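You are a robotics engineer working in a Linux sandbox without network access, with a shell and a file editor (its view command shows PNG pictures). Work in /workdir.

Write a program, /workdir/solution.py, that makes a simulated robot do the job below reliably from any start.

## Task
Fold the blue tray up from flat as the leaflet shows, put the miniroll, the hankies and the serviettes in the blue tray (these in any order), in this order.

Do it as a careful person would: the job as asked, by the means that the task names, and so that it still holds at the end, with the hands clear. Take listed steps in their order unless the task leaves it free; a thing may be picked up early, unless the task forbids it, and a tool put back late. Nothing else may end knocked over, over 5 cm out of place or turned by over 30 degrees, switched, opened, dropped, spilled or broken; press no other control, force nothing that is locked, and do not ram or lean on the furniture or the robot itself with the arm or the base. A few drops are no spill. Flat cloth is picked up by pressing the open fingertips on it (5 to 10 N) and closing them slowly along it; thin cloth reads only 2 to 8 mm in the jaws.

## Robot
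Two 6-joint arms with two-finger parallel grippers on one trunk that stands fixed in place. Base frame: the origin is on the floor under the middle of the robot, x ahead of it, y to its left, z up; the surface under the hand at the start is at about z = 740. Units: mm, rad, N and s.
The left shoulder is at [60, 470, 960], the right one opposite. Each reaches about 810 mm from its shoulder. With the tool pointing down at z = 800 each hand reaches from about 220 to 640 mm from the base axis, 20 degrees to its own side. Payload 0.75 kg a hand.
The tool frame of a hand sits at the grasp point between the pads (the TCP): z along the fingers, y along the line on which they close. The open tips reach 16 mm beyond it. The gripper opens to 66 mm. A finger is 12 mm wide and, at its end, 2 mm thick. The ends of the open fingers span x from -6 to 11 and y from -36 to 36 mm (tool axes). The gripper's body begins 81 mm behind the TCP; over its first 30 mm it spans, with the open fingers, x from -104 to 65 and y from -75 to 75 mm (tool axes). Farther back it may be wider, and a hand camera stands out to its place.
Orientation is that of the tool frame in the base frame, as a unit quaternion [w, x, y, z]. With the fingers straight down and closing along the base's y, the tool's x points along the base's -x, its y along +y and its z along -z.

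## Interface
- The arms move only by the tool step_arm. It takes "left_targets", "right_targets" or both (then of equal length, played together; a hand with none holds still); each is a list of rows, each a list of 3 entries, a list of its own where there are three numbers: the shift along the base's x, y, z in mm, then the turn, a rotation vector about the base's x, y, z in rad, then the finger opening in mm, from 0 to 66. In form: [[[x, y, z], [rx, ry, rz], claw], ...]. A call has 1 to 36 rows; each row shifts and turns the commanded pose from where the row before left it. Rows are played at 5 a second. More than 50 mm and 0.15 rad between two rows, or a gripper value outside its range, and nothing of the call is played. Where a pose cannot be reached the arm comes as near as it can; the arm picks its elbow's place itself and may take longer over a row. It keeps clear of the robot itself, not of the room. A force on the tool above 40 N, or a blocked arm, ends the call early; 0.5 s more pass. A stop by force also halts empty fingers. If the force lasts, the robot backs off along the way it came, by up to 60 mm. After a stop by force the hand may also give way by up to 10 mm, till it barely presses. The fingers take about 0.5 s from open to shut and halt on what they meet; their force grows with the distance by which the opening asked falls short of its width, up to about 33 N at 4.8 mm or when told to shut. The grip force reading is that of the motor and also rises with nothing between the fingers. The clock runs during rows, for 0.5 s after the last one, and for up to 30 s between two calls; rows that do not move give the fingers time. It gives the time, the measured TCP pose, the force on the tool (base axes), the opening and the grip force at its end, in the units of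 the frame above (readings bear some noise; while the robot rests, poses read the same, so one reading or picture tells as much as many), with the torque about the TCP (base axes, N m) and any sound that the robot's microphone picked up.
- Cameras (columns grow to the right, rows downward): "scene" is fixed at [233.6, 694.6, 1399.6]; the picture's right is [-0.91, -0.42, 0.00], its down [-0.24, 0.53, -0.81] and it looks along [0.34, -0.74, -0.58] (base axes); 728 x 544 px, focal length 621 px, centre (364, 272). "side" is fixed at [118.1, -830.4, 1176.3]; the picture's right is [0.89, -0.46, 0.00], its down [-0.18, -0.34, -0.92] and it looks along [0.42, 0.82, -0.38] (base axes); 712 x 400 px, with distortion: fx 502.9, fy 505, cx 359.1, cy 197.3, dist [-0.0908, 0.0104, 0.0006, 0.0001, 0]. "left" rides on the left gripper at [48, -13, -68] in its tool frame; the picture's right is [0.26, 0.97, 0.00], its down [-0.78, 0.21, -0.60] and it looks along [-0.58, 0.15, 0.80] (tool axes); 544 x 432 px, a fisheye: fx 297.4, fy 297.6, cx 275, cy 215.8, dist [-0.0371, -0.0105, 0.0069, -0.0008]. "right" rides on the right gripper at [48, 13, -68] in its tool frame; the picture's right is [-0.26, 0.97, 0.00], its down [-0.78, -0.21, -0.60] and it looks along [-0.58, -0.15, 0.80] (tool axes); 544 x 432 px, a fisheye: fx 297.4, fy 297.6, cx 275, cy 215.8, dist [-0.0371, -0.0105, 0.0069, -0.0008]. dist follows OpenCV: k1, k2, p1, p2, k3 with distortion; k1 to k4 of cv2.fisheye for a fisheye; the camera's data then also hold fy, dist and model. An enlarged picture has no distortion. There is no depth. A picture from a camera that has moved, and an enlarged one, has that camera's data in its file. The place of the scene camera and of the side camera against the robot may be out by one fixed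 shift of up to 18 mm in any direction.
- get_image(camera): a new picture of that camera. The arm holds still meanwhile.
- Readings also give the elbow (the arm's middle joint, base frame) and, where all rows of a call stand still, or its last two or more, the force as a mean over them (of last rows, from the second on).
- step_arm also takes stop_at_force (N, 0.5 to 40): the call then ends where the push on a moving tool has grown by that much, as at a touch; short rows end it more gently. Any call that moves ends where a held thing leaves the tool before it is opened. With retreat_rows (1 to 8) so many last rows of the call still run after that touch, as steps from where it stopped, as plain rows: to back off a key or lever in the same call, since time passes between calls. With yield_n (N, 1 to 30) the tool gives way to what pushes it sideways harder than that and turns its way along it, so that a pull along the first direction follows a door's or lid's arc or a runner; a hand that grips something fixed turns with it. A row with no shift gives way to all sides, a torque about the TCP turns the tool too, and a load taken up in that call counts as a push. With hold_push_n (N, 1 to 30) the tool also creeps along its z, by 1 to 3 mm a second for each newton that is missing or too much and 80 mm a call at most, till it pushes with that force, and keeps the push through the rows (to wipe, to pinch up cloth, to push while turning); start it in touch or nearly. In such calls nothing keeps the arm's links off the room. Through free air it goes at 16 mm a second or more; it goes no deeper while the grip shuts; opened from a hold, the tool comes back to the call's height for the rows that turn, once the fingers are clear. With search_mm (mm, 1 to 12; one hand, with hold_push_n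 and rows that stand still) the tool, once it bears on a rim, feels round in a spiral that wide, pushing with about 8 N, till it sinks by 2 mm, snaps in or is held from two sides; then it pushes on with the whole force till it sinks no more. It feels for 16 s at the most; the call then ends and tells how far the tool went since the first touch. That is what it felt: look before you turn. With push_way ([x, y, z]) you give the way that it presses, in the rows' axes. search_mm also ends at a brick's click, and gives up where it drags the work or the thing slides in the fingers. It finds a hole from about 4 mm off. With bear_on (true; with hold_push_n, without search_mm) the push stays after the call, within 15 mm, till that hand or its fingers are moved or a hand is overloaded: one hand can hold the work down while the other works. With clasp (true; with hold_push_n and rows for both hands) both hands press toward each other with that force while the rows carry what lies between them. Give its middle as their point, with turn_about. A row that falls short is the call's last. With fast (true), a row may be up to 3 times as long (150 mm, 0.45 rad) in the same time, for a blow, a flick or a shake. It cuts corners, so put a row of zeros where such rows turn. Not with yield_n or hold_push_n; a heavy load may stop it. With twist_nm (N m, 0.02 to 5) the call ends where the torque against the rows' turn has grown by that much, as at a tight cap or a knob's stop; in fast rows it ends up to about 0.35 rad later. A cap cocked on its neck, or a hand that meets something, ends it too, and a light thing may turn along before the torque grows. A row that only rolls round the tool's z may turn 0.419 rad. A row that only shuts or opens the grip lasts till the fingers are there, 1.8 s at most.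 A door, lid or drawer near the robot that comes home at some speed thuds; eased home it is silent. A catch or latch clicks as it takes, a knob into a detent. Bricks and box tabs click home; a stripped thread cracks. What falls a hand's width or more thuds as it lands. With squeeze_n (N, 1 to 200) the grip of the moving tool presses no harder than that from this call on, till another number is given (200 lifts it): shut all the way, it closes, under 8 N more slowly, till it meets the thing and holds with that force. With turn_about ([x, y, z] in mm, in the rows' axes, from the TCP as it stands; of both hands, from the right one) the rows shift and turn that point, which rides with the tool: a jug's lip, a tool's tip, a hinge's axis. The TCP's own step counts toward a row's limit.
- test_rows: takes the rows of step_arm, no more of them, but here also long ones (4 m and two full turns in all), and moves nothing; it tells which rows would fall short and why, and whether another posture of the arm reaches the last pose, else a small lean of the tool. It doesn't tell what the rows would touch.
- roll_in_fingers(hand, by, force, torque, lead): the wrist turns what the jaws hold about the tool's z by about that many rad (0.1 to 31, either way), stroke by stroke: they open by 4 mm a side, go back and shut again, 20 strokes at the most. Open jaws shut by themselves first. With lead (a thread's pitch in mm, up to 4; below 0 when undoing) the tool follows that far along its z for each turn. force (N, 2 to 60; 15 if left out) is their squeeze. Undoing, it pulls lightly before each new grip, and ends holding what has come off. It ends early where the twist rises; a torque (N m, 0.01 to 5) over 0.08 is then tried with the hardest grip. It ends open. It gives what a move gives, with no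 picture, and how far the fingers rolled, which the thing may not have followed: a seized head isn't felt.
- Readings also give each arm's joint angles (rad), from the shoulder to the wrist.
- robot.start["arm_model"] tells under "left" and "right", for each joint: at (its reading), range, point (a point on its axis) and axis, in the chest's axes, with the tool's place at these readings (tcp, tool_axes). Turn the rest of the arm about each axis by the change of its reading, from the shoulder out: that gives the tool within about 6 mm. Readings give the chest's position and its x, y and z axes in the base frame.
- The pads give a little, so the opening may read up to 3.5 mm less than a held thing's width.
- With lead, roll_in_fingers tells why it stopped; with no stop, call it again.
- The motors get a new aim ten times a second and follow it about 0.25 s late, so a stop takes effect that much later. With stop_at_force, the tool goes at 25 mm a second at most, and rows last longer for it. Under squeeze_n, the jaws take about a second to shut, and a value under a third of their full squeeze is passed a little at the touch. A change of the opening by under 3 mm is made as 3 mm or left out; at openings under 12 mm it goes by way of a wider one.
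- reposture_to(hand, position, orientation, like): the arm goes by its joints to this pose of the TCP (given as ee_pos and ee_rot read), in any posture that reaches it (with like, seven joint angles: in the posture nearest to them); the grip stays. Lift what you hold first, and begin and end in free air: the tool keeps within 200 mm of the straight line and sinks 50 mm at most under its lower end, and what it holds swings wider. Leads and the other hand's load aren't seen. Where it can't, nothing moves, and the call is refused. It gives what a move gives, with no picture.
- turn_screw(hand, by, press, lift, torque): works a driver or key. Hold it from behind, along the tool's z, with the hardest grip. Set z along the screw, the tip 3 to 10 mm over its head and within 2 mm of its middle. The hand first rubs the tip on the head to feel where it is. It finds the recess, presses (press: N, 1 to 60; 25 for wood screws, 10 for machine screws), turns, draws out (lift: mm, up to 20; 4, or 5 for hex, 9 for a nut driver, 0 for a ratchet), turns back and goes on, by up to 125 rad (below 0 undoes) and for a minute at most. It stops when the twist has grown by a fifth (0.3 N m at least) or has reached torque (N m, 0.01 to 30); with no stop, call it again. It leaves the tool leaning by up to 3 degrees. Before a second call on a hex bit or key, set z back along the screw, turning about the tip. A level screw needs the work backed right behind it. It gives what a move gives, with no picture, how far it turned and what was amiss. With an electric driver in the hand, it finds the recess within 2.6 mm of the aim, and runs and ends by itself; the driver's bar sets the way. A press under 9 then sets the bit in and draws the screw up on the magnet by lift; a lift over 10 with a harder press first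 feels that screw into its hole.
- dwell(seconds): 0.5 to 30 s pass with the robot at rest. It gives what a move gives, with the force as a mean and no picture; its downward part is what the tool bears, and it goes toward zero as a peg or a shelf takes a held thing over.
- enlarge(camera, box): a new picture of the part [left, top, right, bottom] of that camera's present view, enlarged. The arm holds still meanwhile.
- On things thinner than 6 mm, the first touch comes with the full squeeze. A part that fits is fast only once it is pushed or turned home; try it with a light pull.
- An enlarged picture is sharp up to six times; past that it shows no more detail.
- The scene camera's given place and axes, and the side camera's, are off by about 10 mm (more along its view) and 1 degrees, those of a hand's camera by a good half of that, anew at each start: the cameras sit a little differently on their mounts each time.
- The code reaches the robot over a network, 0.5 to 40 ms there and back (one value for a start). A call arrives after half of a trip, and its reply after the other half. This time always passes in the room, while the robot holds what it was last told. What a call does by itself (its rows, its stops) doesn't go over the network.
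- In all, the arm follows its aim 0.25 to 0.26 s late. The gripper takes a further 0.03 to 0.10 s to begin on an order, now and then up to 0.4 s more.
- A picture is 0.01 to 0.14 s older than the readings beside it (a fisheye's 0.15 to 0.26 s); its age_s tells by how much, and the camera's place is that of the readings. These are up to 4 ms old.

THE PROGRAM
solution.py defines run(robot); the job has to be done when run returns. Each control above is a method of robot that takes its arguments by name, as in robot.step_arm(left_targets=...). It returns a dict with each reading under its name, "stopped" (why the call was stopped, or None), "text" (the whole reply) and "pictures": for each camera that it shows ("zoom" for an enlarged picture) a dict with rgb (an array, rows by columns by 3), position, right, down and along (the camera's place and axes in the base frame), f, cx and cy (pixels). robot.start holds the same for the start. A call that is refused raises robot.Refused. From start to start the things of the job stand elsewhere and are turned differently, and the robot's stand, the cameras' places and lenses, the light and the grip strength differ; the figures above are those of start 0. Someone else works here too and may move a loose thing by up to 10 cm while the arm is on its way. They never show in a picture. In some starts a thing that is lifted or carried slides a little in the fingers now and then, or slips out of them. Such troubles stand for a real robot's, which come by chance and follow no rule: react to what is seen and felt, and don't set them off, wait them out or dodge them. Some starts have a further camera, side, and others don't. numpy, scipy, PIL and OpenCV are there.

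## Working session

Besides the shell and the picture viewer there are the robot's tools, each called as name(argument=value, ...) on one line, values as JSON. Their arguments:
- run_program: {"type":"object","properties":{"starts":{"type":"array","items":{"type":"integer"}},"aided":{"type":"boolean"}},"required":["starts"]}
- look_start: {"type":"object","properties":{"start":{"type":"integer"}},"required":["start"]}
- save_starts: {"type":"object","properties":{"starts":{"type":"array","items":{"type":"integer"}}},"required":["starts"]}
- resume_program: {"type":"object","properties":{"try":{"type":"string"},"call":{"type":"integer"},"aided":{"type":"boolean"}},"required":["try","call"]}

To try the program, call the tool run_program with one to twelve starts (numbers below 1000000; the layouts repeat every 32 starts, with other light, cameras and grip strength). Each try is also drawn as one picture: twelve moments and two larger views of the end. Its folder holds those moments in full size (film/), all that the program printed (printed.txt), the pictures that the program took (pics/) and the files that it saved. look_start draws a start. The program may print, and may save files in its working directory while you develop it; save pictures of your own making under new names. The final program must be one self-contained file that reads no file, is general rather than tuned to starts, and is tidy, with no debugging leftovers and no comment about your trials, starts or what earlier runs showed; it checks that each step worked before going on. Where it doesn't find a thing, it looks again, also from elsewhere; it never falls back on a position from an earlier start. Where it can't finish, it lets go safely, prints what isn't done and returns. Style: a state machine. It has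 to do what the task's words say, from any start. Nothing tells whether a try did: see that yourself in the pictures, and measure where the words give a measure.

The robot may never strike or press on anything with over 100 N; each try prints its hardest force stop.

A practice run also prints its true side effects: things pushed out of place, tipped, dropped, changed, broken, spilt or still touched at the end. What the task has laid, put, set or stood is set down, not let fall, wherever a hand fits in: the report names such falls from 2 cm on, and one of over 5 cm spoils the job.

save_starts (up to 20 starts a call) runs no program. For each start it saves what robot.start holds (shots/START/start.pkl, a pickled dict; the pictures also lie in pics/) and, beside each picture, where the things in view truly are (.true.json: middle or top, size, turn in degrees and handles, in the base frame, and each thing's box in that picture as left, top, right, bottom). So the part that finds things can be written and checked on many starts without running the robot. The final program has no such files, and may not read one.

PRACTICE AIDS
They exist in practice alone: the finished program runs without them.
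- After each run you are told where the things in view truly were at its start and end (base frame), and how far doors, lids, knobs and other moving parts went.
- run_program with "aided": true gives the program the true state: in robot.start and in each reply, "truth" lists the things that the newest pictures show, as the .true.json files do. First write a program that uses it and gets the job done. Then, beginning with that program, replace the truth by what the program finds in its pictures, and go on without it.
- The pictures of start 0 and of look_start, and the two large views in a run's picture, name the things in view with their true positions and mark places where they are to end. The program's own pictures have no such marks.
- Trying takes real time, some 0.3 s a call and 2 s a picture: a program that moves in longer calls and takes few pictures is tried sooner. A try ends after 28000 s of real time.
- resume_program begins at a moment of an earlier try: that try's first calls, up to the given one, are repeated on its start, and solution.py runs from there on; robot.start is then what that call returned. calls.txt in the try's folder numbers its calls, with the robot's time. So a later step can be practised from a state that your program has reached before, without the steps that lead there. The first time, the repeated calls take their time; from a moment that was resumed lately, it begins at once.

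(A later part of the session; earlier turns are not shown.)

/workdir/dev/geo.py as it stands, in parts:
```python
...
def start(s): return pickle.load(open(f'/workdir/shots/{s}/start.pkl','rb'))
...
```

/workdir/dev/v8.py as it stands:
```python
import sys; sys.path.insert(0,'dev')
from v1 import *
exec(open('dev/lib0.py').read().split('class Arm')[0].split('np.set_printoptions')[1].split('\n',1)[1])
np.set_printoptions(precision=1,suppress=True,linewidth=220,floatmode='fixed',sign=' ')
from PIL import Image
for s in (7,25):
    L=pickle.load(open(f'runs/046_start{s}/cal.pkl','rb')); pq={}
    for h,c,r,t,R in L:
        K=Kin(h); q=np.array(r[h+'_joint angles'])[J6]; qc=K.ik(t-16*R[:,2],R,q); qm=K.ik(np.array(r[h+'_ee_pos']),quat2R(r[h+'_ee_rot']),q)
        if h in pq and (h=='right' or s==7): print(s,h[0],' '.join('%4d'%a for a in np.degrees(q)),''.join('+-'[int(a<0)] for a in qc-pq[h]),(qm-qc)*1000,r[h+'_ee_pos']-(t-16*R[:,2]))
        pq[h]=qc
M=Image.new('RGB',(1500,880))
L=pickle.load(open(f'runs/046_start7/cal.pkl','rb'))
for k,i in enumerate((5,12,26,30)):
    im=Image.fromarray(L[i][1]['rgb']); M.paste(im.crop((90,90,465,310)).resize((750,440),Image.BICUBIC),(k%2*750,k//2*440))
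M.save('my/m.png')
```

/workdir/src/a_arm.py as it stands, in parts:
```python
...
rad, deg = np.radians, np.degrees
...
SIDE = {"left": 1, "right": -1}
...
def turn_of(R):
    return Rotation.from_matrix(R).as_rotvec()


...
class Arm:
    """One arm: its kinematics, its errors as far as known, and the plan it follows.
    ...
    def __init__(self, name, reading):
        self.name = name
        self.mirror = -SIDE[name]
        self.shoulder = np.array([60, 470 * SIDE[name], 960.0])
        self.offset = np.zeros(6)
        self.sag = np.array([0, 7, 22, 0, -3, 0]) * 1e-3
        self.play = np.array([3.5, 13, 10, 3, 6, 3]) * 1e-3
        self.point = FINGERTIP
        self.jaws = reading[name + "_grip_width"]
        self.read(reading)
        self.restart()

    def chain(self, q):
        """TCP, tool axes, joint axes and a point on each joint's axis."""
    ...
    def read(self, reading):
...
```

run_program(starts=[6,13,22,30,19,11], aided=true)

```text
start 6: the program ran to its end; ended at 44 s after 43 calls; force stops 0; side effects: none; picture: runs/047_start6/film.png
truly, at the start (base frame, mm): blue tray middle [485.0, -38.0, 741.0], turned -90.0 degrees; miniroll middle [596.0, 360.0, 789.0], turned -131.0 degrees; blue tray inside top [489.0, -38.0, 743.0], turned -90.0 degrees; hankies middle [660.0, -331.0, 753.0], turned -42.0 degrees; serviettes middle [491.0, -374.0, 758.0], turned -143.0 degrees; blue tray left front ear middle [389.0, 96.0, 741.0], turned to 0.0 degrees (shut 90.0, open 0.0); blue tray right inner wall middle [485.0, -248.0, 741.0], turned to 0.0 degrees (shut 90.0, open 0.0); blue tray right wall top middle [485.0, -213.0, 741.0], turned to 0.0 degrees (shut 90.0, open 0.0); blue tray front wall middle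 [387.0, -38.0, 741.0], turned to 0.0 degrees (shut 90.0, open 0.0); blue tray right outer wall middle [485.0, -178.0, 741.0], turned to 0.0 degrees (shut 90.0, open 0.0); blue tray left outer wall middle [485.0, 102.0, 741.0], turned to 0.0 degrees (shut 90.0, open 0.0); blue tray left wall top middle [486.0, 136.0, 741.0], turned to 0.0 degrees (shut 90.0, open 0.0); blue tray right front ear middle [388.0, -173.0, 741.0], turned to 0.0 degrees (shut 90.0, open 0.0); blue tray left inner wall middle [486.0, 171.0, 741.0], turned to 0.0 degrees (shut 90.0, open 0.0); blue tray right back ear middle [582.0, -173.0, 741.0], turned to 0.0 degrees (shut 90.0, open 0.0); blue tray left back ear middle [582.0, 96.0, 741.0], turned to 0.0 degrees (shut 90.0, open 0.0)
truly, at the end (base frame, mm): blue tray middle [486.0, -37.0, 741.0], turned -90.0 degrees; miniroll middle [596.0, 360.0, 789.0], turned -131.0 degrees; blue tray inside top [490.0, -37.0, 743.0], turned -90.0 degrees; hankies middle [660.0, -331.0, 753.0], turned -42.0 degrees; serviettes middle [491.0, -374.0, 758.0], turned -143.0 degrees; blue tray left outer wall middle [485.0, 103.0, 742.0], turned to 0.0 degrees (shut 90.0, open 0.0); blue tray right outer wall middle [487.0, -177.0, 742.0], turned to 0.0 degrees (shut 90.0, open 0.0); blue tray left wall top middle [485.0, 138.0, 742.0], turned to 0.6 degrees (shut 90.0, open 0.0); blue tray right wall top middle [487.0, -212.0, 742.0], turned to 0.5 degrees (shut 90.0, open 0.0); blue tray left inner wall middle [485.0, 172.0, 742.0], turned to -0.0 degrees (shut 90.0, open 0.0); blue tray right inner wall middle [487.0, -246.0, 742.0], turned to -0.0 degrees (shut 90.0, open 0.0); blue tray left front ear middle [389.0, 97.0, 742.0], turned to 0.0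 degrees (shut 90.0, open 0.0); blue tray right front ear middle [390.0, -173.0, 742.0], turned to 0.0 degrees (shut 90.0, open 0.0); blue tray left back ear middle [582.0, 98.0, 742.0], turned to 0.0 degrees (shut 90.0, open 0.0); blue tray right back ear middle [583.0, -172.0, 742.0], turned to 0.0 degrees (shut 90.0, open 0.0); blue tray front wall middle [388.0, -38.0, 742.0], turned to 0.0 degrees (shut 90.0, open 0.0)
truly, parts that move: blue tray left front ear turns from 90 (shut) to 0 (open) degrees: 0 at the start, 0 to 0 on the way, 0 at the end; blue tray right inner wall turns from 90 (shut) to 0 (open) degrees: 0 at the start, 0 to 0 on the way, -0 at the end; blue tray right wall top turns from 90 (shut) to 0 (open) degrees: 0 at the start, 0 to 0.5 on the way, 0.5 at the end; blue tray front wall turns from 90 (shut) to 0 (open) degrees: 0 at the start, 0 to 0 on the way, 0 at the end; blue tray right outer wall turns from 90 (shut) to 0 (open) degrees: 0 at the start, -0.1 to 0 on the way, 0 at the end; blue tray left outer wall turns from 90 (shut) to 0 (open) degrees: 0 at the start, -0.1 to 0 on the way, 0 at the end; blue tray left wall top turns from 90 (shut) to 0 (open) degrees: 0 at the start, 0 to 0.6 on the way, 0.6 at the end; blue tray right front ear turns from 90 (shut) to 0 (open) degrees: 0 at the start, 0 to 0 on the way, 0 at the end
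0 [(array([ 485.0,  101.8,  743.4]), array([-8.3,  5.6, 11.8])), (array([ 485.8, -178.2,  743.4]), array([-12.4,  -6.8,  16.3]))]
3 [(array([ 485.8,  101.6,  743.1]), array([-1.1, -0.5, 16.8])), (array([ 486.6, -178.2,  743.3]), array([-6.2, -4.6, 23.2]))]
6 [(array([ 485.8,  101.4,  742.9]), array([-8.3,  7.4, 25.9])), (array([ 486.7, -178.3,  743.2]), array([-9.4, -5.6, 22.8]))]

start 13: the program ran to its end; ended at 45 s after 43 calls; force stops 0; side effects: none; picture: runs/047_start13/film.png
truly, at the start (base frame, mm): blue tray middle [488.0, -71.0, 741.0], turned -94.0 degrees; miniroll middle [445.0, 279.0, 789.0], turned 144.0 degrees; blue tray inside top [492.0, -71.0, 743.0], turned -94.0 degrees; hankies middle [700.0, -415.0, 753.0], turned -112.0 degrees; serviettes middle [475.0, -400.0, 758.0], turned 163.0 degrees; blue tray left front ear middle [400.0, 70.0, 741.0], turned to 0.0 degrees (shut 90.0, open 0.0); blue tray right front ear middle [382.0, -199.0, 741.0], turned to 0.0 degrees (shut 90.0, open 0.0); blue tray right wall top middle [476.0, -246.0, 741.0], turned to 0.0 degrees (shut 90.0, open 0.0); blue tray right outer wall middle [479.0, -211.0, 741.0], turned to 0.0 degrees (shut 90.0, open 0.0); blue tray right inner wall middle [474.0, -280.0, 741.0], turned to 0.0 degrees (shut 90.0, open 0.0); blue tray left outer wall middle [497.0, 69.0, 741.0], turned to 0.0 degrees (shut 90.0, open 0.0); blue tray left wall top middle [499.0, 103.0, 741.0], turned to 0.0 degrees (shut 90.0, open 0.0); blue tray left inner wall middle [501.0, 138.0, 741.0], turned to 0.0 degrees (shut 90.0, open 0.0); blue tray front wall middle [390.0, -65.0, 741.0], turned to 0.0 degrees (shut 90.0, open 0.0); blue tray right back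 ear middle [575.0, -212.0, 741.0], turned to 0.0 degrees (shut 90.0, open 0.0); blue tray left back ear middle [593.0, 57.0, 741.0], turned to 0.0 degrees (shut 90.0, open 0.0)
truly, at the end (base frame, mm): blue tray middle [487.0, -71.0, 742.0], turned -94.0 degrees; miniroll middle [445.0, 279.0, 789.0], turned 144.0 degrees; blue tray inside top [491.0, -71.0, 743.0], turned -94.0 degrees; hankies middle [700.0, -415.0, 753.0], turned -112.0 degrees; serviettes middle [475.0, -400.0, 758.0], turned 163.0 degrees; blue tray left outer wall middle [496.0, 69.0, 742.0], turned to -0.0 degrees (shut 90.0, open 0.0); blue tray left wall top middle [498.0, 104.0, 742.0], turned to 0.5 degrees (shut 90.0, open 0.0); blue tray right outer wall middle [479.0, -210.0, 742.0], turned to -0.0 degrees (shut 90.0, open 0.0); blue tray right wall top middle [476.0, -245.0, 742.0], turned to 0.6 degrees (shut 90.0, open 0.0); blue tray left inner wall middle [501.0, 138.0, 742.0], turned to -0.0 degrees (shut 90.0, open 0.0); blue tray right inner wall middle [474.0, -279.0, 742.0], turned to -0.0 degrees (shut 90.0, open 0.0); blue tray left front ear middle [399.0, 70.0, 742.0], turned to 0.0 degrees (shut 90.0, open 0.0); blue tray left back ear middle [592.0, 58.0, 742.0], turned to 0.0 degrees (shut 90.0, open 0.0); blue tray right front ear middle [382.0, -199.0, 742.0], turned to 0.0 degrees (shut 90.0, open 0.0); blue tray right back ear middle [576.0, -211.0, 742.0], turned to 0.0 degrees (shut 90.0, open 0.0); blue tray front wall middle [389.0, -65.0, 742.0], turned to 0.0 degrees (shut 90.0, open 0.0)
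truly, parts that move: blue tray left front ear turns from 90 (shut) to 0 (open) degrees: 0 at the start, 0 to 0 on the way, 0 at the end; blue tray right front ear turns from 90 (shut) to 0 (open) degrees: 0 at the start, 0 to 0 on the way, 0 at the end; blue tray right wall top turns from 90 (shut) to 0 (open) degrees: 0 at the start, 0 to 0.6 on the way, 0.6 at the end; blue tray right outer wall turns from 90 (shut) to 0 (open) degrees: 0 at the start, -0.1 to 0 on the way, -0 at the end; blue tray right inner wall turns from 90 (shut) to 0 (open) degrees: 0 at the start, 0 to 0 on the way, -0 at the end; blue tray left outer wall turns from 90 (shut) to 0 (open) degrees: 0 at the start, -0.1 to 0 on the way, -0 at the end; blue tray left wall top turns from 90 (shut) to 0 (open) degrees: 0 at the start, 0 to 0.5 on the way, 0.5 at the end; blue tray left inner wall turns from 90 (shut) to 0 (open) degrees: 0 at the start, 0 to 0 on the way, -0 at the end
0 [(array([ 497.8,   67.4,  742.6]), array([-9.9,  7.9, 10.5])), (array([ 479.0, -210.4,  742.1]), array([-10.4,  -7.2,  18.1]))]
3 [(array([ 498.2,   67.3,  742.3]), array([-0.8,  1.4, 19.4])), (array([ 479.6, -210.3,  741.9]), array([-8.4, -5.2, 20.8]))]
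6 [(array([ 498.8,   67.3,  742.3]), array([-10.4,   8.1,  22.4])), (array([ 479.7, -210.2,  741.9]), array([-4.8, -3.3, 25.9]))]

start 22: the program ran to its end; ended at 45 s after 43 calls; force stops 0; side effects: none; picture: runs/047_start22/film.png
truly, at the start (base frame, mm): blue tray middle [451.0, 1.0, 741.0], turned -105.0 degrees; miniroll middle [695.0, 284.0, 789.0], turned -131.0 degrees; blue tray inside top [455.0, 0.0, 743.0], turned -105.0 degrees; hankies middle [646.0, -346.0, 753.0], turned -166.0 degrees; serviettes middle [429.0, -382.0, 758.0], turned 102.0 degrees; blue tray left front ear middle [393.0, 156.0, 741.0], turned to 0.0 degrees (shut 90.0, open 0.0); blue tray front wall middle [356.0, 26.0, 741.0], turned to 0.0 degrees (shut 90.0, open 0.0); blue tray right inner wall middle [396.0, -201.0, 741.0], turned to 0.0 degrees (shut 90.0, open 0.0); blue tray left outer wall middle [487.0, 136.0, 741.0], turned to 0.0 degrees (shut 90.0, open 0.0); blue tray right wall top middle [405.0, -168.0, 741.0], turned to 0.0 degrees (shut 90.0, open 0.0); blue tray right outer wall middle [414.0, -134.0, 741.0], turned to 0.0 degrees (shut 90.0, open 0.0); blue tray left wall top middle [496.0, 170.0, 741.0], turned to 0.0 degrees (shut 90.0, open 0.0); blue tray left inner wall middle [505.0, 203.0, 741.0], turned to 0.0 degrees (shut 90.0, open 0.0); blue tray right back ear middle [509.0, -154.0, 741.0], turned to 0.0 degrees (shut 90.0, open 0.0); blue tray right front ear middle [322.0, -104.0, 741.0], turned to 0.0 degrees (shut 90.0, open 0.0); blue tray left back ear middle [579.0, 106.0, 741.0], turned to 0.0 degrees (shut 90.0, open 0.0)
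truly, at the end (base frame, mm): blue tray middle [451.0, 2.0, 742.0], turned -105.0 degrees; miniroll middle [695.0, 284.0, 789.0], turned -131.0 degrees; blue tray inside top [455.0, 0.0, 743.0], turned -105.0 degrees; hankies middle [646.0, -346.0, 753.0], turned -166.0 degrees; serviettes middle [429.0, -382.0, 758.0], turned 102.0 degrees; blue tray left outer wall middle [487.0, 137.0, 741.0], turned to 0.0 degrees (shut 90.0, open 0.0); blue tray right outer wall middle [415.0, -134.0, 741.0], turned to -0.0 degrees (shut 90.0, open 0.0); blue tray left wall top middle [496.0, 170.0, 742.0], turned to 0.5 degrees (shut 90.0, open 0.0); blue tray right wall top middle [406.0, -167.0, 742.0], turned to 0.6 degrees (shut 90.0, open 0.0); blue tray left inner wall middle [505.0, 204.0, 742.0], turned to -0.0 degrees (shut 90.0, open 0.0); blue tray right inner wall middle [397.0, -201.0, 742.0], turned to -0.0 degrees (shut 90.0, open 0.0); blue tray left front ear middle [392.0, 157.0, 742.0], turned to 0.0 degrees (shut 90.0, open 0.0); blue tray left back ear middle [579.0, 107.0, 742.0], turned to 0.0 degrees (shut 90.0, open 0.0); blue tray right back ear middle [509.0, -154.0, 742.0], turned to 0.0 degrees (shut 90.0, open 0.0); blue tray right front ear middle [322.0, -104.0, 742.0], turned to 0.0 degrees (shut 90.0, open 0.0); blue tray front wall middle [356.0, 27.0, 742.0], turned to 0.0 degrees (shut 90.0, open 0.0)
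truly, parts that move: blue tray left front ear turns from 90 (shut) to 0 (open) degrees: 0 at the start, 0 to 0 on the way, 0 at the end; blue tray front wall turns from 90 (shut) to 0 (open) degrees: 0 at the start, 0 to 0 on the way, 0 at the end; blue tray right inner wall turns from 90 (shut) to 0 (open) degrees: 0 at the start, 0 to 0 on the way, -0 at the end; blue tray left outer wall turns from 90 (shut) to 0 (open) degrees: 0 at the start, -0.1 to 0 on the way, 0 at the end; blue tray right wall top turns from 90 (shut) to 0 (open) degrees: 0 at the start, 0 to 0.6 on the way, 0.6 at the end; blue tray right outer wall turns from 90 (shut) to 0 (open) degrees: 0 at the start, -0.1 to 0 on the way, -0 at the end; blue tray left wall top turns from 90 (shut) to 0 (open) degrees: 0 at the start, 0 to 0.5 on the way, 0.5 at the end; blue tray left inner wall turns from 90 (shut) to 0 (open) degrees: 0 at the start, 0 to 0 on the way, -0 at the end
0 [(array([ 489.0,  135.2,  742.6]), array([-4.3,  4.1, 13.5])), (array([ 415.9, -134.4,  743.0]), array([-4.3, -5.0, 17.0]))]
3 [(array([ 489.2,  135.0,  742.3]), array([-0.6,  1.3, 19.6])), (array([ 416.0, -134.4,  742.8]), array([-4.2, -4.3, 21.4]))]
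6 [(array([ 489.3,  135.1,  742.3]), array([-10.6,   6.7,  23.9])), (array([ 416.0, -134.3,  742.7]), array([-4.5, -4.7, 25.9]))]

start 30: the program ran to its end; ended at 45 s after 43 calls; force stops 0; side effects: none; picture: runs/047_start30/film.png
truly, at the start (base frame, mm): blue tray middle [347.0, -133.0, 741.0], turned -67.0 degrees; miniroll middle [619.0, 254.0, 789.0], turned 101.0 degrees; blue tray inside top [351.0, -132.0, 743.0], turned -67.0 degrees; hankies middle [735.0, -386.0, 753.0], turned 58.0 degrees; serviettes middle [306.0, -446.0, 758.0], turned 168.0 degrees; blue tray left back ear middle [384.0, 28.0, 741.0], turned to 0.0 degrees (shut 90.0, open 0.0); blue tray left outer wall middle [293.0, -4.0, 741.0], turned to 0.0 degrees (shut 90.0, open 0.0); blue tray left wall top middle [279.0, 28.0, 741.0], turned to 0.0 degrees (shut 90.0, open 0.0); blue tray left inner wall middle [266.0, 60.0, 741.0], turned to 0.0 degrees (shut 90.0, open 0.0); blue tray right inner wall middle [428.0, -326.0, 741.0], turned to 0.0 degrees (shut 90.0, open 0.0); blue tray right wall top middle [415.0, -295.0, 741.0], turned to 0.0 degrees (shut 90.0, open 0.0); blue tray back wall middle [438.0, -95.0, 741.0], turned to 0.0 degrees (shut 90.0, open 0.0); blue tray right front ear middle [310.0, -295.0, 741.0], turned to 0.0 degrees (shut 90.0, open 0.0); blue tray right outer wall middle [401.0, -262.0, 741.0], turned to 0.0 degrees (shut 90.0, open 0.0); blue tray left front ear middle [206.0, -46.0, 741.0], turned to 0.0 degrees (shut 90.0, open 0.0); blue tray right back ear middle [489.0, -220.0, 741.0], turned to 0.0 degrees (shut 90.0, open 0.0)
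truly, at the end (base frame, mm): blue tray middle [348.0, -132.0, 742.0], turned -67.0 degrees; miniroll middle [619.0, 254.0, 789.0], turned 101.0 degrees; blue tray inside top [351.0, -131.0, 743.0], turned -67.0 degrees; hankies middle [735.0, -386.0, 753.0], turned 58.0 degrees; serviettes middle [306.0, -446.0, 758.0], turned 168.0 degrees; blue tray left outer wall middle [293.0, -3.0, 742.0], turned to -0.0 degrees (shut 90.0, open 0.0); blue tray left wall top middle [279.0, 29.0, 742.0], turned to 0.7 degrees (shut 90.0, open 0.0); blue tray right outer wall middle [402.0, -261.0, 742.0], turned to -0.0 degrees (shut 90.0, open 0.0); blue tray right wall top middle [416.0, -293.0, 742.0], turned to 0.7 degrees (shut 90.0, open 0.0); blue tray left inner wall middle [266.0, 60.0, 742.0], turned to -0.0 degrees (shut 90.0, open 0.0); blue tray right inner wall middle [429.0, -325.0, 742.0], turned to -0.0 degrees (shut 90.0, open 0.0); blue tray left back ear middle [384.0, 30.0, 742.0], turned to 0.0 degrees (shut 90.0, open 0.0); blue tray left front ear middle [206.0, -46.0, 742.0], turned to 0.0 degrees (shut 90.0, open 0.0); blue tray right front ear middle [311.0, -294.0, 742.0], turned to 0.0 degrees (shut 90.0, open 0.0); blue tray right back ear middle [489.0, -219.0, 742.0], turned to 0.0 degrees (shut 90.0, open 0.0); blue tray back wall middle [438.0, -94.0, 742.0], turned to 0.0 degrees (shut 90.0, open 0.0)
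truly, parts that move: blue tray left back ear turns from 90 (shut) to 0 (open) degrees: 0 at the start, 0 to 0 on the way, 0 at the end; blue tray left outer wall turns from 90 (shut) to 0 (open) degrees: 0 at the start, -0.1 to 0 on the way, -0 at the end; blue tray left wall top turns from 90 (shut) to 0 (open) degrees: 0 at the start, 0 to 0.7 on the way, 0.7 at the end; blue tray left inner wall turns from 90 (shut) to 0 (open) degrees: 0 at the start, 0 to 0 on the way, -0 at the end; blue tray right inner wall turns from 90 (shut) to 0 (open) degrees: 0 at the start, 0 to 0 on the way, -0 at the end; blue tray right wall top turns from 90 (shut) to 0 (open) degrees: 0 at the start, 0 to 0.7 on the way, 0.7 at the end; blue tray back wall turns from 90 (shut) to 0 (open) degrees: 0 at the start, 0 to 0 on the way, 0 at the end; blue tray right front ear turns from 90 (shut) to 0 (open) degrees: 0 at the start, 0 to 0 on the way, 0 at the end
0 [(array([293.5,  -3.7, 746.4]), array([-6.4, 12.8, 22.7])), (array([ 404.5, -262.4,  742.9]), array([-5.1, -4.7, 22.1]))]
3 [(array([293.7,  -3.9, 746.2]), array([-7.2, 13.5, 25.8])), (array([ 405.1, -262.2,  742.6]), array([-5.4, -4.6, 29.4]))]
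6 [(array([293.8,  -4.0, 746.1]), array([-6.4, 11.7, 30.1])), (array([ 405.1, -262.2,  742.6]), array([-8.5, -5.4, 31.6]))]

start 19: the program crashed; ended at 0 s after 1 calls; force stops 0; side effects: none; picture: runs/047_start19/film.png
truly, at the start (base frame, mm): blue tray middle [412.0, 27.0, 741.0], turned -45.0 degrees; miniroll middle [385.0, 271.0, 789.0], turned 129.0 degrees; blue tray inside top [415.0, 30.0, 743.0], turned -45.0 degrees; hankies middle [469.0, -383.0, 753.0], turned -94.0 degrees; serviettes middle [377.0, -311.0, 758.0], turned -103.0 degrees; blue tray front wall middle [343.0, -42.0, 741.0], turned to 0.0 degrees (shut 90.0, open 0.0); blue tray right front ear middle [440.0, -136.0, 741.0], turned to 0.0 degrees (shut 90.0, open 0.0); blue tray left front ear middle [248.0, 53.0, 741.0], turned to 0.0 degrees (shut 90.0, open 0.0); blue tray left outer wall middle [312.0, 126.0, 741.0], turned to 0.0 degrees (shut 90.0, open 0.0); blue tray left wall top middle [287.0, 150.0, 741.0], turned to 0.0 degrees (shut 90.0, open 0.0); blue tray left inner wall middle [263.0, 174.0, 741.0], turned to 0.0 degrees (shut 90.0, open 0.0); blue tray right outer wall middle [511.0, -71.0, 741.0], turned to 0.0 degrees (shut 90.0, open 0.0); blue tray right wall top middle [536.0, -95.0, 741.0], turned to 0.0 degrees (shut 90.0, open 0.0); blue tray left back ear middle [384.0, 191.0, 741.0], turned to 0.0 degrees (shut 90.0, open 0.0); blue tray right inner wall middle [561.0, -119.0, 741.0], turned to 0.0 degrees (shut 90.0, open 0.0); blue tray back wall middle [481.0, 97.0, 741.0], turned to 0.0 degrees (shut 90.0, open 0.0)
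truly, at the end (base frame, mm): blue tray middle [412.0, 27.0, 741.0], turned -45.0 degrees; miniroll middle [385.0, 271.0, 789.0], turned 129.0 degrees; blue tray inside top [415.0, 30.0, 743.0], turned -45.0 degrees; hankies middle [469.0, -383.0, 753.0], turned -94.0 degrees; serviettes middle [377.0, -311.0, 758.0], turned -103.0 degrees; blue tray front wall middle [343.0, -42.0, 741.0], turned to 0.0 degrees (shut 90.0, open 0.0); blue tray right front ear middle [440.0, -136.0, 741.0], turned to 0.0 degrees (shut 90.0, open 0.0); blue tray left front ear middle [248.0, 53.0, 741.0], turned to 0.0 degrees (shut 90.0, open 0.0); blue tray left outer wall middle [312.0, 126.0, 741.0], turned to 0.0 degrees (shut 90.0, open 0.0); blue tray left wall top middle [287.0, 150.0, 741.0], turned to 0.0 degrees (shut 90.0, open 0.0); blue tray left inner wall middle [263.0, 174.0, 741.0], turned to 0.0 degrees (shut 90.0, open 0.0); blue tray right outer wall middle [511.0, -71.0, 741.0], turned to 0.0 degrees (shut 90.0, open 0.0); blue tray right wall top middle [536.0, -95.0, 741.0], turned to 0.0 degrees (shut 90.0, open 0.0); blue tray left back ear middle [384.0, 191.0, 741.0], turned to 0.0 degrees (shut 90.0, open 0.0); blue tray right inner wall middle [561.0, -119.0, 741.0], turned to 0.0 degrees (shut 90.0, open 0.0); blue tray back wall middle [481.0, 97.0, 741.0], turned to 0.0 degrees (shut 90.0, open 0.0)
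truly, parts that move: blue tray front wall turns from 90 (shut) to 0 (open) degrees: 0 at the start, 0 to 0 on the way, 0 at the end; blue tray right front ear turns from 90 (shut) to 0 (open) degrees: 0 at the start, 0 to 0 on the way, 0 at the end; blue tray left front ear turns from 90 (shut) to 0 (open) degrees: 0 at the start, 0 to 0 on the way, 0 at the end; blue tray left outer wall turns from 90 (shut) to 0 (open) degrees: 0 at the start, 0 to 0 on the way, 0 at the end; blue tray left wall top turns from 90 (shut) to 0 (open) degrees: 0 at the start, 0 to 0 on the way, 0 at the end; blue tray left inner wall turns from 90 (shut) to 0 (open) degrees: 0 at the start, 0 to 0 on the way, 0 at the end; blue tray right outer wall turns from 90 (shut) to 0 (open) degrees: 0 at the start, 0 to 0 on the way, 0 at the end; blue tray right wall top turns from 90 (shut) to 0 (open) degrees: 0 at the start, 0 to 0 on the way, 0 at the end
Traceback (most recent call last):
  File "solution.py", line 263, in run
    b.go({h:[(np.array([280,SIDE[h]*330,1020.]),posture(-X))] for h in A},speed=40,rate=.14,rest=2); note('s1'); shot('scene','left','right')
    ~~~~^^^^^^^^^^^^^^^^^^^^^^^^^^^^^^^^^^^^^^^^^^^^^^^^^^^^^^^^^^^^^^^^^^^^^^^^^^^^^^^^^^^^^^^^^^^
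  File "solution.py", line 231, in go
    reply = self.robot.step_arm(**rows, **options)
Refused: 66.1 is not a number from 0 to 66

start 11: the program ran to its end; ended at 45 s after 43 calls; force stops 0; side effects: none; picture: runs/047_start11/film.png
truly, at the start (base frame, mm): blue tray middle [371.0, -129.0, 741.0], turned -83.0 degrees; miniroll middle [421.0, 300.0, 789.0], turned 67.0 degrees; blue tray inside top [375.0, -129.0, 743.0], turned -83.0 degrees; hankies middle [535.0, -400.0, 753.0], turned 97.0 degrees; serviettes middle [400.0, -471.0, 758.0], turned 129.0 degrees; blue tray left front ear middle [259.0, -7.0, 741.0], turned to 0.0 degrees (shut 90.0, open 0.0); blue tray left outer wall middle [354.0, 10.0, 741.0], turned to 0.0 degrees (shut 90.0, open 0.0); blue tray left wall top middle [350.0, 44.0, 741.0], turned to 0.0 degrees (shut 90.0, open 0.0); blue tray left inner wall middle [346.0, 78.0, 741.0], turned to 0.0 degrees (shut 90.0, open 0.0); blue tray front wall middle [273.0, -141.0, 741.0], turned to 0.0 degrees (shut 90.0, open 0.0); blue tray left back ear middle [451.0, 16.0, 741.0], turned to 0.0 degrees (shut 90.0, open 0.0); blue tray right inner wall middle [395.0, -337.0, 741.0], turned to 0.0 degrees (shut 90.0, open 0.0); blue tray back wall middle [468.0, -118.0, 741.0], turned to 0.0 degrees (shut 90.0, open 0.0); blue tray right wall top middle [391.0, -303.0, 741.0], turned to 0.0 degrees (shut 90.0, open 0.0); blue tray right outer wall middle [387.0, -268.0, 741.0], turned to 0.0 degrees (shut 90.0, open 0.0); blue tray right front ear middle [290.0, -275.0, 741.0], turned to 0.0 degrees (shut 90.0, open 0.0)
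truly, at the end (base frame, mm): blue tray middle [370.0, -128.0, 742.0], turned -83.0 degrees; miniroll middle [421.0, 300.0, 789.0], turned 67.0 degrees; blue tray inside top [374.0, -128.0, 743.0], turned -83.0 degrees; hankies middle [535.0, -400.0, 753.0], turned 97.0 degrees; serviettes middle [400.0, -471.0, 758.0], turned 129.0 degrees; blue tray left outer wall middle [354.0, 11.0, 742.0], turned to -0.0 degrees (shut 90.0, open 0.0); blue tray right outer wall middle [386.0, -267.0, 741.0], turned to -0.0 degrees (shut 90.0, open 0.0); blue tray left wall top middle [349.0, 46.0, 742.0], turned to 0.2 degrees (shut 90.0, open 0.0); blue tray right wall top middle [390.0, -302.0, 742.0], turned to 0.9 degrees (shut 90.0, open 0.0); blue tray left inner wall middle [345.0, 80.0, 742.0], turned to 0.0 degrees (shut 90.0, open 0.0); blue tray right inner wall middle [395.0, -336.0, 742.0], turned to -0.0 degrees (shut 90.0, open 0.0); blue tray left front ear middle [258.0, -5.0, 742.0], turned to 0.0 degrees (shut 90.0, open 0.0); blue tray right front ear middle [290.0, -273.0, 742.0], turned to 0.0 degrees (shut 90.0, open 0.0); blue tray left back ear middle [450.0, 17.0, 742.0], turned to 0.0 degrees (shut 90.0, open 0.0); blue tray right back ear middle [482.0, -251.0, 742.0], turned to 0.0 degrees (shut 90.0, open 0.0); blue tray front wall middle [272.0, -140.0, 742.0], turned to 0.0 degrees (shut 90.0, open 0.0)
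truly, parts that move: blue tray left front ear turns from 90 (shut) to 0 (open) degrees: 0 at the start, 0 to 0 on the way, 0 at the end; blue tray left outer wall turns from 90 (shut) to 0 (open) degrees: 0 at the start, 0 to 0 on the way, -0 at the end; blue tray left wall top turns from 90 (shut) to 0 (open) degrees: 0 at the start, 0 to 0.2 on the way, 0.2 at the end; blue tray left inner wall turns from 90 (shut) to 0 (open) degrees: 0 at the start, 0 to 0 on the way, 0 at the end; blue tray front wall turns from 90 (shut) to 0 (open) degrees: 0 at the start, 0 to 0 on the way, 0 at the end; blue tray left back ear turns from 90 (shut) to 0 (open) degrees: 0 at the start, 0 to 0 on the way, 0 at the end; blue tray right inner wall turns from 90 (shut) to 0 (open) degrees: 0 at the start, 0 to 0 on the way, -0 at the end; blue tray back wall turns from 90 (shut) to 0 (open) degrees: 0 at the start, 0 to 0 on the way, 0 at the end
0 [(array([ 355.1,    9.1,  741.5]), array([-2.6,  4.2,  9.4])), (array([ 390.1, -268.3,  742.3]), array([-6.9, -5.3, 24.5]))]
3 [(array([ 355.1,    9.0,  741.4]), array([ 0.1, -0.3, 16.4])), (array([ 390.2, -268.4,  742.3]), array([-9.1, -5.1, 25.9]))]
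6 [(array([ 355.2,    9.0,  741.4]), array([ 0.6, -0.1, 19.4])), (array([ 390.3, -268.5,  742.1]), array([-6.8, -5.5, 34.6]))]
```

```bash
cd /workdir; sed -i 's/self.jaws = reading\[name + "_grip_width"\]/self.jaws = min(reading[name + "_grip_width"], 66)/' src/a_arm.py; cat > dev/j1.py <<'E'
import pickle,glob
exec(open('src/a_arm.py').read())
np.set_printoptions(precision=0,suppress=True,linewidth=200,floatmode='fixed',sign=' ')
f=lambda v:' '.join('%4.0f'%x for x in v)
for s in (6,13,22,30,11):
    log,pics,T=pickle.load(open(f'runs/047_start{s}/cal.pkl','rb'))
    for h in SIDE:
        L=[l for l in log if l[0]==h]; o=''
        for w in ('w1','w2'):
            W=[l for l in L if l[1]==w]; up=np.mean([l[4] for l in W if l[3][0]>0],0); dn=np.mean([l[4] for l in W if l[3][0]<0],0)
            o+=' | sag'+f((up+dn)*500)+' play'+f((dn-up)*500)
        print(s,h[0],o)
        if s in (6,30) and h=='right':
            for l in L: print('     ',l[1],f(deg(l[2])),''.join('+-'[int(x<0)] for x in l[3]),f(l[4]*1000),' F',f(l[5]))
E
python3 dev/j1.py
```

```text
6 l  | sag  -6   -5  -14    8   14   -6 play   1   10    6    4    3   -1 | sag  11   11   -8  -29   22   26 play   1   18    5    1    2    3
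6 r  | sag   2   -2  -12   -2   11    3 play   2    7   10    4    0    1 | sag   8   15  -17  -32   32   31 play  -1   14    5    1    2    0
      s1   32  -18  114   -0   85   32 +-+-++   -7    7  -22   -2    8   -6  F    5    4    1
      w1   36  -15  117    3   88   36 ++++++   -4  -13  -22   -8   14   -3  F    0    0    3
      w1   32  -18  114   -0   85   32 ------    0    2   -2    2   13    2  F    0   -0   -2
      w1   29  -22  110   -3   81   29 ------    7    8   -3    2    9    5  F    1    0   -3
      w1   32  -18  114   -0   85   32 ++++++    5   -5  -21   -4    7    7  F    0    0    2
      s2   15   -2  102   -4   65   16 -+----    5  -22   12    6   13    0  F   -6   -2   -2
      v0   33   25   74    0   80  -57 ++-++-   -8    6  -14   22   27   -6  F   -8   -5   -1
      v1   37   28   85  -26   71  -20 +++--+   -7   -7  -12   26    9  -20  F    1    1    3
      v2   30   21   97   21   38   19 +-++-+   -1   13    4   -7   -5    6  F    9    4   -2
      v3   31   33   73   -1   92   33 ++--++    0  -11    8    2   -3    1  F   -9   -6   -2
      v4   28   30   76   24   82   68 --++-+   10   21  -16  -23   10   23  F   11    6   -1
      v5   26   30   84   36   69  106 --++-+   11   25  -24  -32   23   34  F    8    5   -1
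      v6   34   24   91    0   47  123 +-+--+   10   25  -23  -35   39   39  F    6    5   -2
      w2   38   28   95    3   50  126 ++++++    6    2  -27  -30   37   27  F   -1   -1    2
      w2   34   24   91    0   47  123 ------    6   32  -18  -28   39   30  F    1    0   -5
      w2   31   21   88   -3   43  119 ------    8   27   -7  -34   29   33  F    0   -1   -4
      w2   34   24   91    0   47  123 ++++++   10   -0  -18  -35   24   36  F    1    0    2
      t0   29   41   85   18   48  108 -+++--   14   -2  -20  -42   28   51  F    1    0    3
      t1   29   44   84   19   45  107 -+++--   12  -20   -8  -41   35   48  F  -12   -6   17
13 l  | sag  -6   -6   -9    7   11   -6 play   1   11    6    4    3    0 | sag   8   19  -16  -28   28   22 play   1   19    0    1    6    2
13 r  | sag  -3    1   -7    3    7   -1 play   2   10    5    4    4   -1 | sag   7   10   -2  -26   15   28 play   2   16    3    2    6    1
22 l  | sag  -7   -2  -11    7   13   -8 play   1   10    8    7    1   -1 | sag   9    8   -6  -30   22   29 play   2   17    3   -0    4    1
22 r  | sag  -1   -4   -5   -0    8    2 play   4   10    5    2    3    4 | sag   8   11  -10  -26   30   27 play   2   15    3   -1    6    6
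30 l  | sag  -8   -8  -14    9   17   -8 play   0   12    5    5    4   -1 | sag   8    9  -10  -24   37   20 play   1   16    6    1    3    3
30 r  | sag  -1    0   -3   -2    4    1 play   1   11    5    4    4   -1 | sag   9    7   -9  -31   26   34 play   3   11    4    1    6    3
      s1   32  -18  114    0   85   32 +-+-++    3    9   -7   -3   -5    5  F    6    3    2
      w1   36  -15  117    3   88   36 ++++++    1  -13   -9   -9    2    6  F    1    0    2
      w1   32  -18  114    0   85   32 ------    3    9    3   -0    9    5  F    1    1   -4
      w1   29  -22  110   -3   81   29 ------   -2   12    1    5    6   -6  F    1    1   -2
      w1   32  -18  114    0   85   32 ++++++   -6   -8   -8   -3   -3   -3  F    0    0    2
      s2   15   -2  102   -4   65   16 -+----   -4   -6   11    7    2   -9  F   -6   -1   -2
      v0   33   -5  117    0   69  -57 +++++-  -15    9  -10   15   13  -15  F    4    2    1
      v1   39    1  127  -29   59  -12 +++--+  -12  -17   -3   21    3  -31  F    1    1    3
      v2   27   -7  135   30   30    7 +-++-+    1    6    2   -8   -2   11  F    7    4   -1
      v3   30    4  118   -1   76   31 ++--++   -2  -15   12    0   -5   -4  F   -5   -3   -1
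      v4   24    1  119   25   71   58 --++-+    8    6   -4  -17    6   17  F    7    4   -0
      v5   22    3  126   39   60   93 -+++-+   11   -8  -13  -30   13   32  F    0   -0    3
      v6   34   -3  131    0   35  123 +-+--+    6   15  -18  -26   35   31  F    7    4   -2
      w2   37    0  134    4   38  126 ++++++    5   -5  -14  -31   20   28  F    1    1    2
      w2   34   -3  131    0   35  123 ------   14   18   -6  -34   34   44  F   -0    2   -4
      w2   31   -7  127   -3   31  119 ------   11   19   -4  -26   30   29  F    0    0   -4
      w2   34   -3  131    0   35  123 ++++++    7   -2  -13  -34   20   35  F    1    0    2
      t0   24   26  115   24   35   94 -+++--   10   -8   -9  -39   15   43  F    1    1    3
      t1   24   30  115   27   32   91 -+++--    5  -26   -4  -43   27   46  F   -7   -5   21
11 l  | sag  -4   -5  -18   12   19   -2 play  -1    9    6    4    4   -3 | sag   9   12   -9  -29   26   25 play  -1   17    3    4    2   -0
11 r  | sag   2    0   -2   -7    4    5 play   3    8    9    3    3    2 | sag  11    8  -10  -35   30   41 play   1   12    5    2    4    2
```

```bash
cd /workdir; ls runs/047_start6; head -c 900 runs/047_start6/calls.txt; echo; python3 dev/v8.py | head -24; python3 - <<'E'
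import pickle,sys
sys.path.insert(0,'dev'); from geo import start
exec(open('src/a_arm.py').read())
np.set_printoptions(precision=1,suppress=True,linewidth=200,floatmode='fixed',sign=' ')
log,pics,T=pickle.load(open(f'runs/047_start6/cal.pkl','rb'))
a=Arm('right',start(6)); print(start(6)['right_ee_pos'],start(6)['right_ee_rot'])
for l in log:
    if l[0]=='right':
        qs=l[2]-a.sag+.002*l[3]; p0,R0=a.chain(qs)[:2]; p1,R1=a.chain(qs+l[4])[:2]; print(l[1],p0,p1-p0,turn_of(R1@R0.T)*1000,turn_of(R0.T@R1)*1000)
E
```

```text
cal.pkl
calls.txt
film
film.png
pics
printed.txt
solution.py
1 2.4 s step_arm
2 2.4 s get_image
3 2.4 s get_image
4 2.4 s get_image
5 3.9 s step_arm
6 5.5 s step_arm
7 7.0 s step_arm
8 8.5 s step_arm
9 10.4 s step_arm
10 10.4 s get_image
11 10.5 s get_image
12 13.8 s step_arm
13 13.8 s get_image
14 13.8 s get_image
15 15.8 s step_arm
16 15.8 s get_image
17 15.8 s get_image
18 18.9 s step_arm
19 18.9 s get_image
20 18.9 s get_image
21 21.5 s step_arm
22 21.5 s get_image
23 21.5 s get_image
24 23.6 s step_arm
25 23.6 s get_image
26 23.7 s get_image
27 26.0 s step_arm
28 26.0 s get_image
29 26.0 s get_image
30 28.2 s step_arm
31 28.2 s get_image
32 28.2 s get_image
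33 29.7 s step_arm
34 31.3 s step_arm
35 33.0 s step_arm
36 34.7 s step_arm
37 36.4 s step_arm
38 37.1 s step_arm
39 39.7 s step_arm
40 40.6 s step_arm
41 41.5 s step_arm
42 42.4 s step_arm
43 44.4 s step_arm

7 r   64   34   66  -23   72 -150 ++---- [  4.8  22.1 -28.9   1.3  52.7 -10.4] [-2.9 -2.7 -3.9]
7 r   62   41   69  -26   63 -110 -++--+ [ -6.6  20.6 -15.4  20.0  33.6 -25.2] [-0.7 -5.5 -8.6]
7 r   54   50   36  -13   90  -91 -+-+++ [-11.1  41.4 -60.0  20.3  56.1 -17.9] [ 0.9 -3.1 -6.9]
7 r   49   51   48   -2   61  -88 -+++-+ [-10.8  32.0 -20.2  25.6  32.4 -14.6] [ -1.0  -5.1 -15.3]
7 r   54   60   18   -5  100  -46 ++--++ [ -3.2 -55.5 130.8  21.0 -64.1  -6.1] [-21.7 -27.4 -15.3]
7 r   41   20   98   18   40  -39 --++-+ [ -8.7   1.7  21.3  27.8  -3.1 -31.7] [-3.5 -4.5 -6.9]
7 r   43   50   37    6   92  -27 ++--++ [ -4.9 -14.7  57.1  13.0 -30.4 -16.0] [-2.5 -2.6 -8.4]
7 r   33   51   57   35   67  -10 -+++-+ [ -3.1  -5.7  48.3   8.5 -27.0 -17.4] [ -4.0  -4.8 -10.7]
7 r   59   48   55  -21   77   -1 +---++ [  0.4  -2.8  41.8  13.1 -29.1 -17.3] [ -5.0  -2.5 -11.7]
7 r   51   21  105    0   27   22 --++-+ [ -0.2  -2.9  26.3  -4.1 -15.0  -0.2] [-3.6 -5.3 -5.9]
7 r   52   37   73    0   47   38 ++--++ [  2.4  -8.3  34.5 -10.6 -20.4   3.4] [-3.2 -4.5 -5.9]
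7 r   44   56   25   10   90   78 -+-+++ [  2.1  -7.0  36.3 -17.9 -10.8  -4.2] [-0.6 -3.7 -7.9]
7 r   52   47   45    0   89   82 +-+--+ [ 11.6   9.2  17.2 -17.4   5.3  -0.7] [ -5.5  -2.2 -10.2]
7 r   41   39   68   22   60   90 --++-+ [  3.6   8.7  10.9 -27.3   6.5  20.7] [ -3.0  -5.3 -10.6]
7 r   48   27   86    0   49   96 +-+--+ [ 11.6   3.8  17.3 -30.8   1.4  17.6] [-5.0 -3.4 -7.9]
7 r   71   40   64  -28   72   96 ++--++ [ 12.6   0.7  22.6 -18.1  -0.6   9.8] [-5.0 -2.6 -5.8]
7 r   50   55   28    0   97   98 -+-+++ [  1.2  16.8 -10.0 -14.8  16.0  -3.1] [ 0.3 -3.2 -6.7]
7 r   65   50   52  -25   69  106 +-+--+ [ 13.1  19.3   8.0 -19.9  10.0   5.2] [ -5.6  -2.2 -12.7]
7 r   47   39   67    6   67  107 --++-+ [ -0.5  10.2  14.0 -22.6   5.8   9.7] [ -0.8  -7.4 -10.7]
7 r   32   46   47   24   79  122 -+-+++ [ -1.5  20.1 -22.3 -27.8  32.2  14.8] [ 0.5 -5.9 -7.4]
7 r   36   60   26   27   83  135 ++-+++ [ 11.5  40.5 -61.9 -25.1  50.4  24.3] [-4.8  0.9 -8.5]
7 r   57   42   54   -9   65  135 +-+--+ [ 11.4  25.0  -3.2 -14.6  21.1   3.8] [ -5.4  -1.0 -15.0]
7 l   48   47   52   -7   68 -115 -+---- [  1.5  29.1 -44.2   3.4  65.1  -1.6] [-3.3  2.6 -5.3]
7 l   44   48   44    7   88  -26 -+-+++ [ -8.1  22.9 -12.6  16.6  26.5  -3.0] [-1.7  3.4 -8.7]
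[461.4, -293.5, 986.6] [-0.008, -0.002, 1.0, -0.003]
s1 [ 282.1 -328.2 1044.4] [ 4.5  0.2  4.8] [ 1.8 -7.3 -0.1] [-1.8 -7.3  0.0]
w1 [ 248.3 -317.8 1012.3] [ 3.2 -1.0  9.3] [  6.1 -21.5   0.6] [ -6.1 -21.5  -0.7]
w1 [ 284.2 -328.4 1045.6] [-2.0 -0.8 -0.0] [-5.4 12.1 -2.1] [  5.5  12.1   2.2]
w1 [ 313.4 -344.0 1083.4] [-1.2  1.9 -1.6] [-4.2 13.2  1.0] [ 4.0 13.3 -1.3]
w1 [ 282.1 -327.6 1043.3] [ 2.0  1.9  7.8] [  7.6 -18.2  -1.9] [ -7.5 -18.2   1.8]
s2 [ 451.3 -379.8 1025.8] [-7.3  1.3  3.6] [ 4.8  4.4  3.2] [-5.5  4.4 -1.7]
v0 [ 463.3 -204.2  965.6] [-1.7 -0.7  1.1] [ 7.8 27.5 -4.8] [-27.4  -7.8   5.4]
v1 [ 483.3 -253.7  902.4] [ 0.1  1.0  4.9] [19.4 11.7 -1.9] [-18.9 -12.5   2.4]
v2 [ 486.9 -169.7  915.8] [-0.2 -1.9 -8.4] [-10.7   9.9  -4.6] [ 12.6   7.0   5.2]
v3 [ 442.9 -238.7  913.3] [-1.0 -0.1  2.8] [ 4.3 -4.8 -1.4] [-4.7 -4.5  1.1]
v4 [ 440.0 -180.9  934.2] [ 0.2  0.6 -7.1] [-31.9   9.2  -1.4] [ 25.9 -16.2  13.0]
v5 [ 447.1 -158.8  913.6] [-1.8  0.5 -7.9] [-38.1  23.2   6.4] [ 18.5 -38.6  14.3]
v6 [ 486.5 -179.0  901.5] [-1.3 -0.9 -7.4] [-39.1  21.6 -13.4] [ 20.8 -41.3   5.8]
w2 [ 432.6 -169.3  847.9] [ 2.2 -0.0  5.6] [-24.1  -2.7  -4.0] [ -3.4 -24.3   1.3]
w2 [ 488.7 -180.1  902.9] [ -2.4  -3.1 -12.7] [-43.4  34.1 -11.4] [ 33.6 -45.0   5.0]
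w2 [ 535.0 -198.2  962.1] [ -2.3  -2.4 -14.5] [-39.2  31.5 -13.2] [ 32.2 -40.8   0.5]
w2 [ 485.4 -179.1  899.2] [ 0.7  0.6  4.7] [-20.5  -7.1  -9.7] [ -7.8 -22.3   2.3]
t0 [ 492.5 -178.8  783.5] [-0.6  2.2  4.8] [-28.0   2.0  -4.7] [  0.8 -28.1   4.5]
t1 [ 493.3 -178.3  758.8] [-2.2  1.1 10.6] [-24.4   3.7  -1.9] [  3.1 -24.5   2.3]
```

```bash
cd /workdir; python3 - <<'E'
import pickle,sys
sys.path.insert(0,'dev'); from geo import start
exec(open('src/a_arm.py').read())
np.set_printoptions(precision=1,suppress=True,linewidth=200,floatmode='fixed',sign=' ')
for s in (6,13,22,30,11):
    log,pics,T=pickle.load(open(f'runs/047_start{s}/cal.pkl','rb'))
    print(s,start(s)['right_ee_pos'],start(s)['right_ee_rot'],start(s)['right_contact_force'],pics[2][2].get('right_ee_pos'),pics[2][2].get('right_ee_rot'),pics[2][2].get('left_ee_pos'))
for s in (7,25):
    L=pickle.load(open(f'runs/046_start{s}/cal.pkl','rb'))
    print(s,start(s)['right_ee_pos'],start(s)['right_ee_rot'],L[1][2]['right_ee_pos'],L[1][3])
E
head -20 runs/046_start7/calls.txt; cat runs/046_start7/printed.txt | cut -c1-250 | head
```

```text
6 [461.4, -293.5, 986.6] [-0.008, -0.002, 1.0, -0.003] [-0.6, 0.1, 0.3] None None None
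13 [348.8, -229.4, 1015.7] [-0.004, -0.002, 1.0, -0.004] [0.7, 0.0, 0.3] None None None
22 [396.8, -217.1, 1025.1] [-0.005, -0.002, 1.0, -0.004] [-1.0, 0.1, 0.4] None None None
30 [372.2, -363.4, 1030.7] [-0.006, 0.001, 1.0, -0.002] [0.8, -0.2, 0.2] None None None
11 [395.3, -444.7, 1006.2] [-0.007, -0.001, 1.0, -0.001] [-0.2, 0.0, -0.3] None None None
7 [378.8, -239.1, 1048.4] [-0.007, -0.002, 1.0, -0.004] [378.8, -239.1, 1048.4] [ 378.6 -239.2 1032.4]
25 [376.2, -180.6, 988.0] [-0.004, -0.002, 1.0, -0.006] [376.2, -180.6, 988.0] [ 376.1 -180.8  972.0]
1 0.1 s get_image
2 0.1 s get_image
3 2.0 s step_arm
4 7.7 s step_arm
5 10.2 s step_arm
6 10.2 s get_image
7 12.3 s step_arm
8 12.3 s get_image
9 14.3 s step_arm
10 14.3 s get_image
11 15.8 s step_arm
12 15.8 s get_image
13 17.9 s step_arm
14 17.9 s get_image
15 21.0 s step_arm
16 21.0 s get_image
17 22.6 s step_arm
18 22.6 s get_image
19 24.7 s step_arm
20 24.7 s get_image
```

```bash
cd /workdir; python3 - <<'E'
import pickle,sys
sys.path.insert(0,'dev'); from geo import start
exec(open('src/a_arm.py').read())
np.set_printoptions(precision=1,suppress=True,linewidth=200,floatmode='fixed',sign=' ')
for s in (6,13,22,30,11):
    log,pics,T=pickle.load(open(f'runs/047_start{s}/cal.pkl','rb'))
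    S=start(s); a=Arm('right',S); m=a.read_pose[1].T@(S['pictures']['right']['position']-a.read_pose[0])
    A=lambda c:np.c_[c['right'],c['down'],c['along']]
    M=a.read_pose[1].T@A(S['pictures']['right'])
    print(s,m,[ (c['position']-A(c)@M.T@m) for h,c,_ in pics if h=='right'][:2],pics[2][2])
for s in (7,25):
    L=pickle.load(open(f'runs/046_start{s}/cal.pkl','rb'))
    print(np.array([np.array(r[h+'_ee_pos'])-(t-16*R[:,2]) for h,c,r,t,R in L if h=='right']).T)
E
cat runs/047_start6/pics/003*.json | head -c 1500; ls runs/047_start6/pics | head
```

```text
6 [ 48.2  13.1 -67.2] [array([ 286.7, -328.4, 1049.3]), array([ 443.7, -378.6, 1029.6])] {}
13 [ 47.3  12.2 -67.8] [array([ 284.4, -326.2, 1045.4]), array([ 446.2, -379.7, 1024.3])] {}
22 [ 47.3  12.3 -67.5] [array([ 285.1, -326.1, 1046.4]), array([ 446.7, -379.9, 1025.4])] {}
30 [ 47.5  12.4 -67.8] [array([ 284.9, -326.5, 1043.9]), array([ 447.9, -380.9, 1024.3])] {}
11 [ 47.5  12.3 -67.7] [array([ 285.6, -327.1, 1044.5]), array([ 447.9, -378.0, 1024.1])] {}
[[  0.0  -2.9  -0.7   0.9  -1.0 -21.7  -3.5  -2.5  -4.0  -5.0  -3.6  -3.2  -0.6  -5.5  -3.0  -5.0  -5.0   0.3  -5.6  -0.8   0.5  -4.8  -5.4]
 [  0.0  -2.7  -5.5  -3.1  -5.1 -27.4  -4.5  -2.6  -4.8  -2.5  -5.3  -4.5  -3.7  -2.2  -5.3  -3.4  -2.6  -3.2  -2.2  -7.4  -5.9   0.9  -1.0]
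 [  0.0  -3.9  -8.6  -6.9 -15.3 -15.3  -6.9  -8.4 -10.7 -11.7  -5.9  -5.9  -7.9 -10.2 -10.6  -7.9  -5.8  -6.7 -12.7 -10.7  -7.4  -8.5 -15.0]]
[[  0.0   0.0  -7.3  -4.4  -7.6  -4.2  -7.7  -4.9  -4.9  -5.2  -5.1  -3.9  -5.4  -5.5  -3.3  -7.6  -6.6  -4.5  -1.9  -2.2  -5.7  -3.5  -2.9]
 [  0.0   0.0  -5.4  -4.1  -1.6  -4.2  -2.8  -3.7  -4.5  -1.7  -2.1  -2.0  -4.6  -2.0  -2.3  -2.0  -3.8  -2.8  -6.1  -4.3  -1.7  -3.7  -4.7]
 [  0.0   0.0 -17.2  -9.4  -8.6 -12.0 -13.6  -9.3 -11.4 -11.6 -11.2 -12.2  -8.9  -8.7 -11.0  -8.4  -5.3  -9.2 -16.2  -9.1 -14.9 -12.7 -10.7]]
{"position": [234.7, 315.6, 1117.6], "right": [-0.255, 0.9664, -0.0326], "down": [0.7614, 0.2215, 0.6094], "along": [0.5961, 0.1305, -0.7922], "f": 297.4, "cx": 275.0, "cy": 215.8, "fy": 297.6, "dist": [-0.0371, -0.0105, 0.0069, -0.0008], "model": "fisheye", "age_s": 0.166}000_left.json
000_left.png
000_right.json
000_right.png
000_scene.json
000_scene.png
000_side.json
000_side.png
002_scene.json
002_scene.png
```

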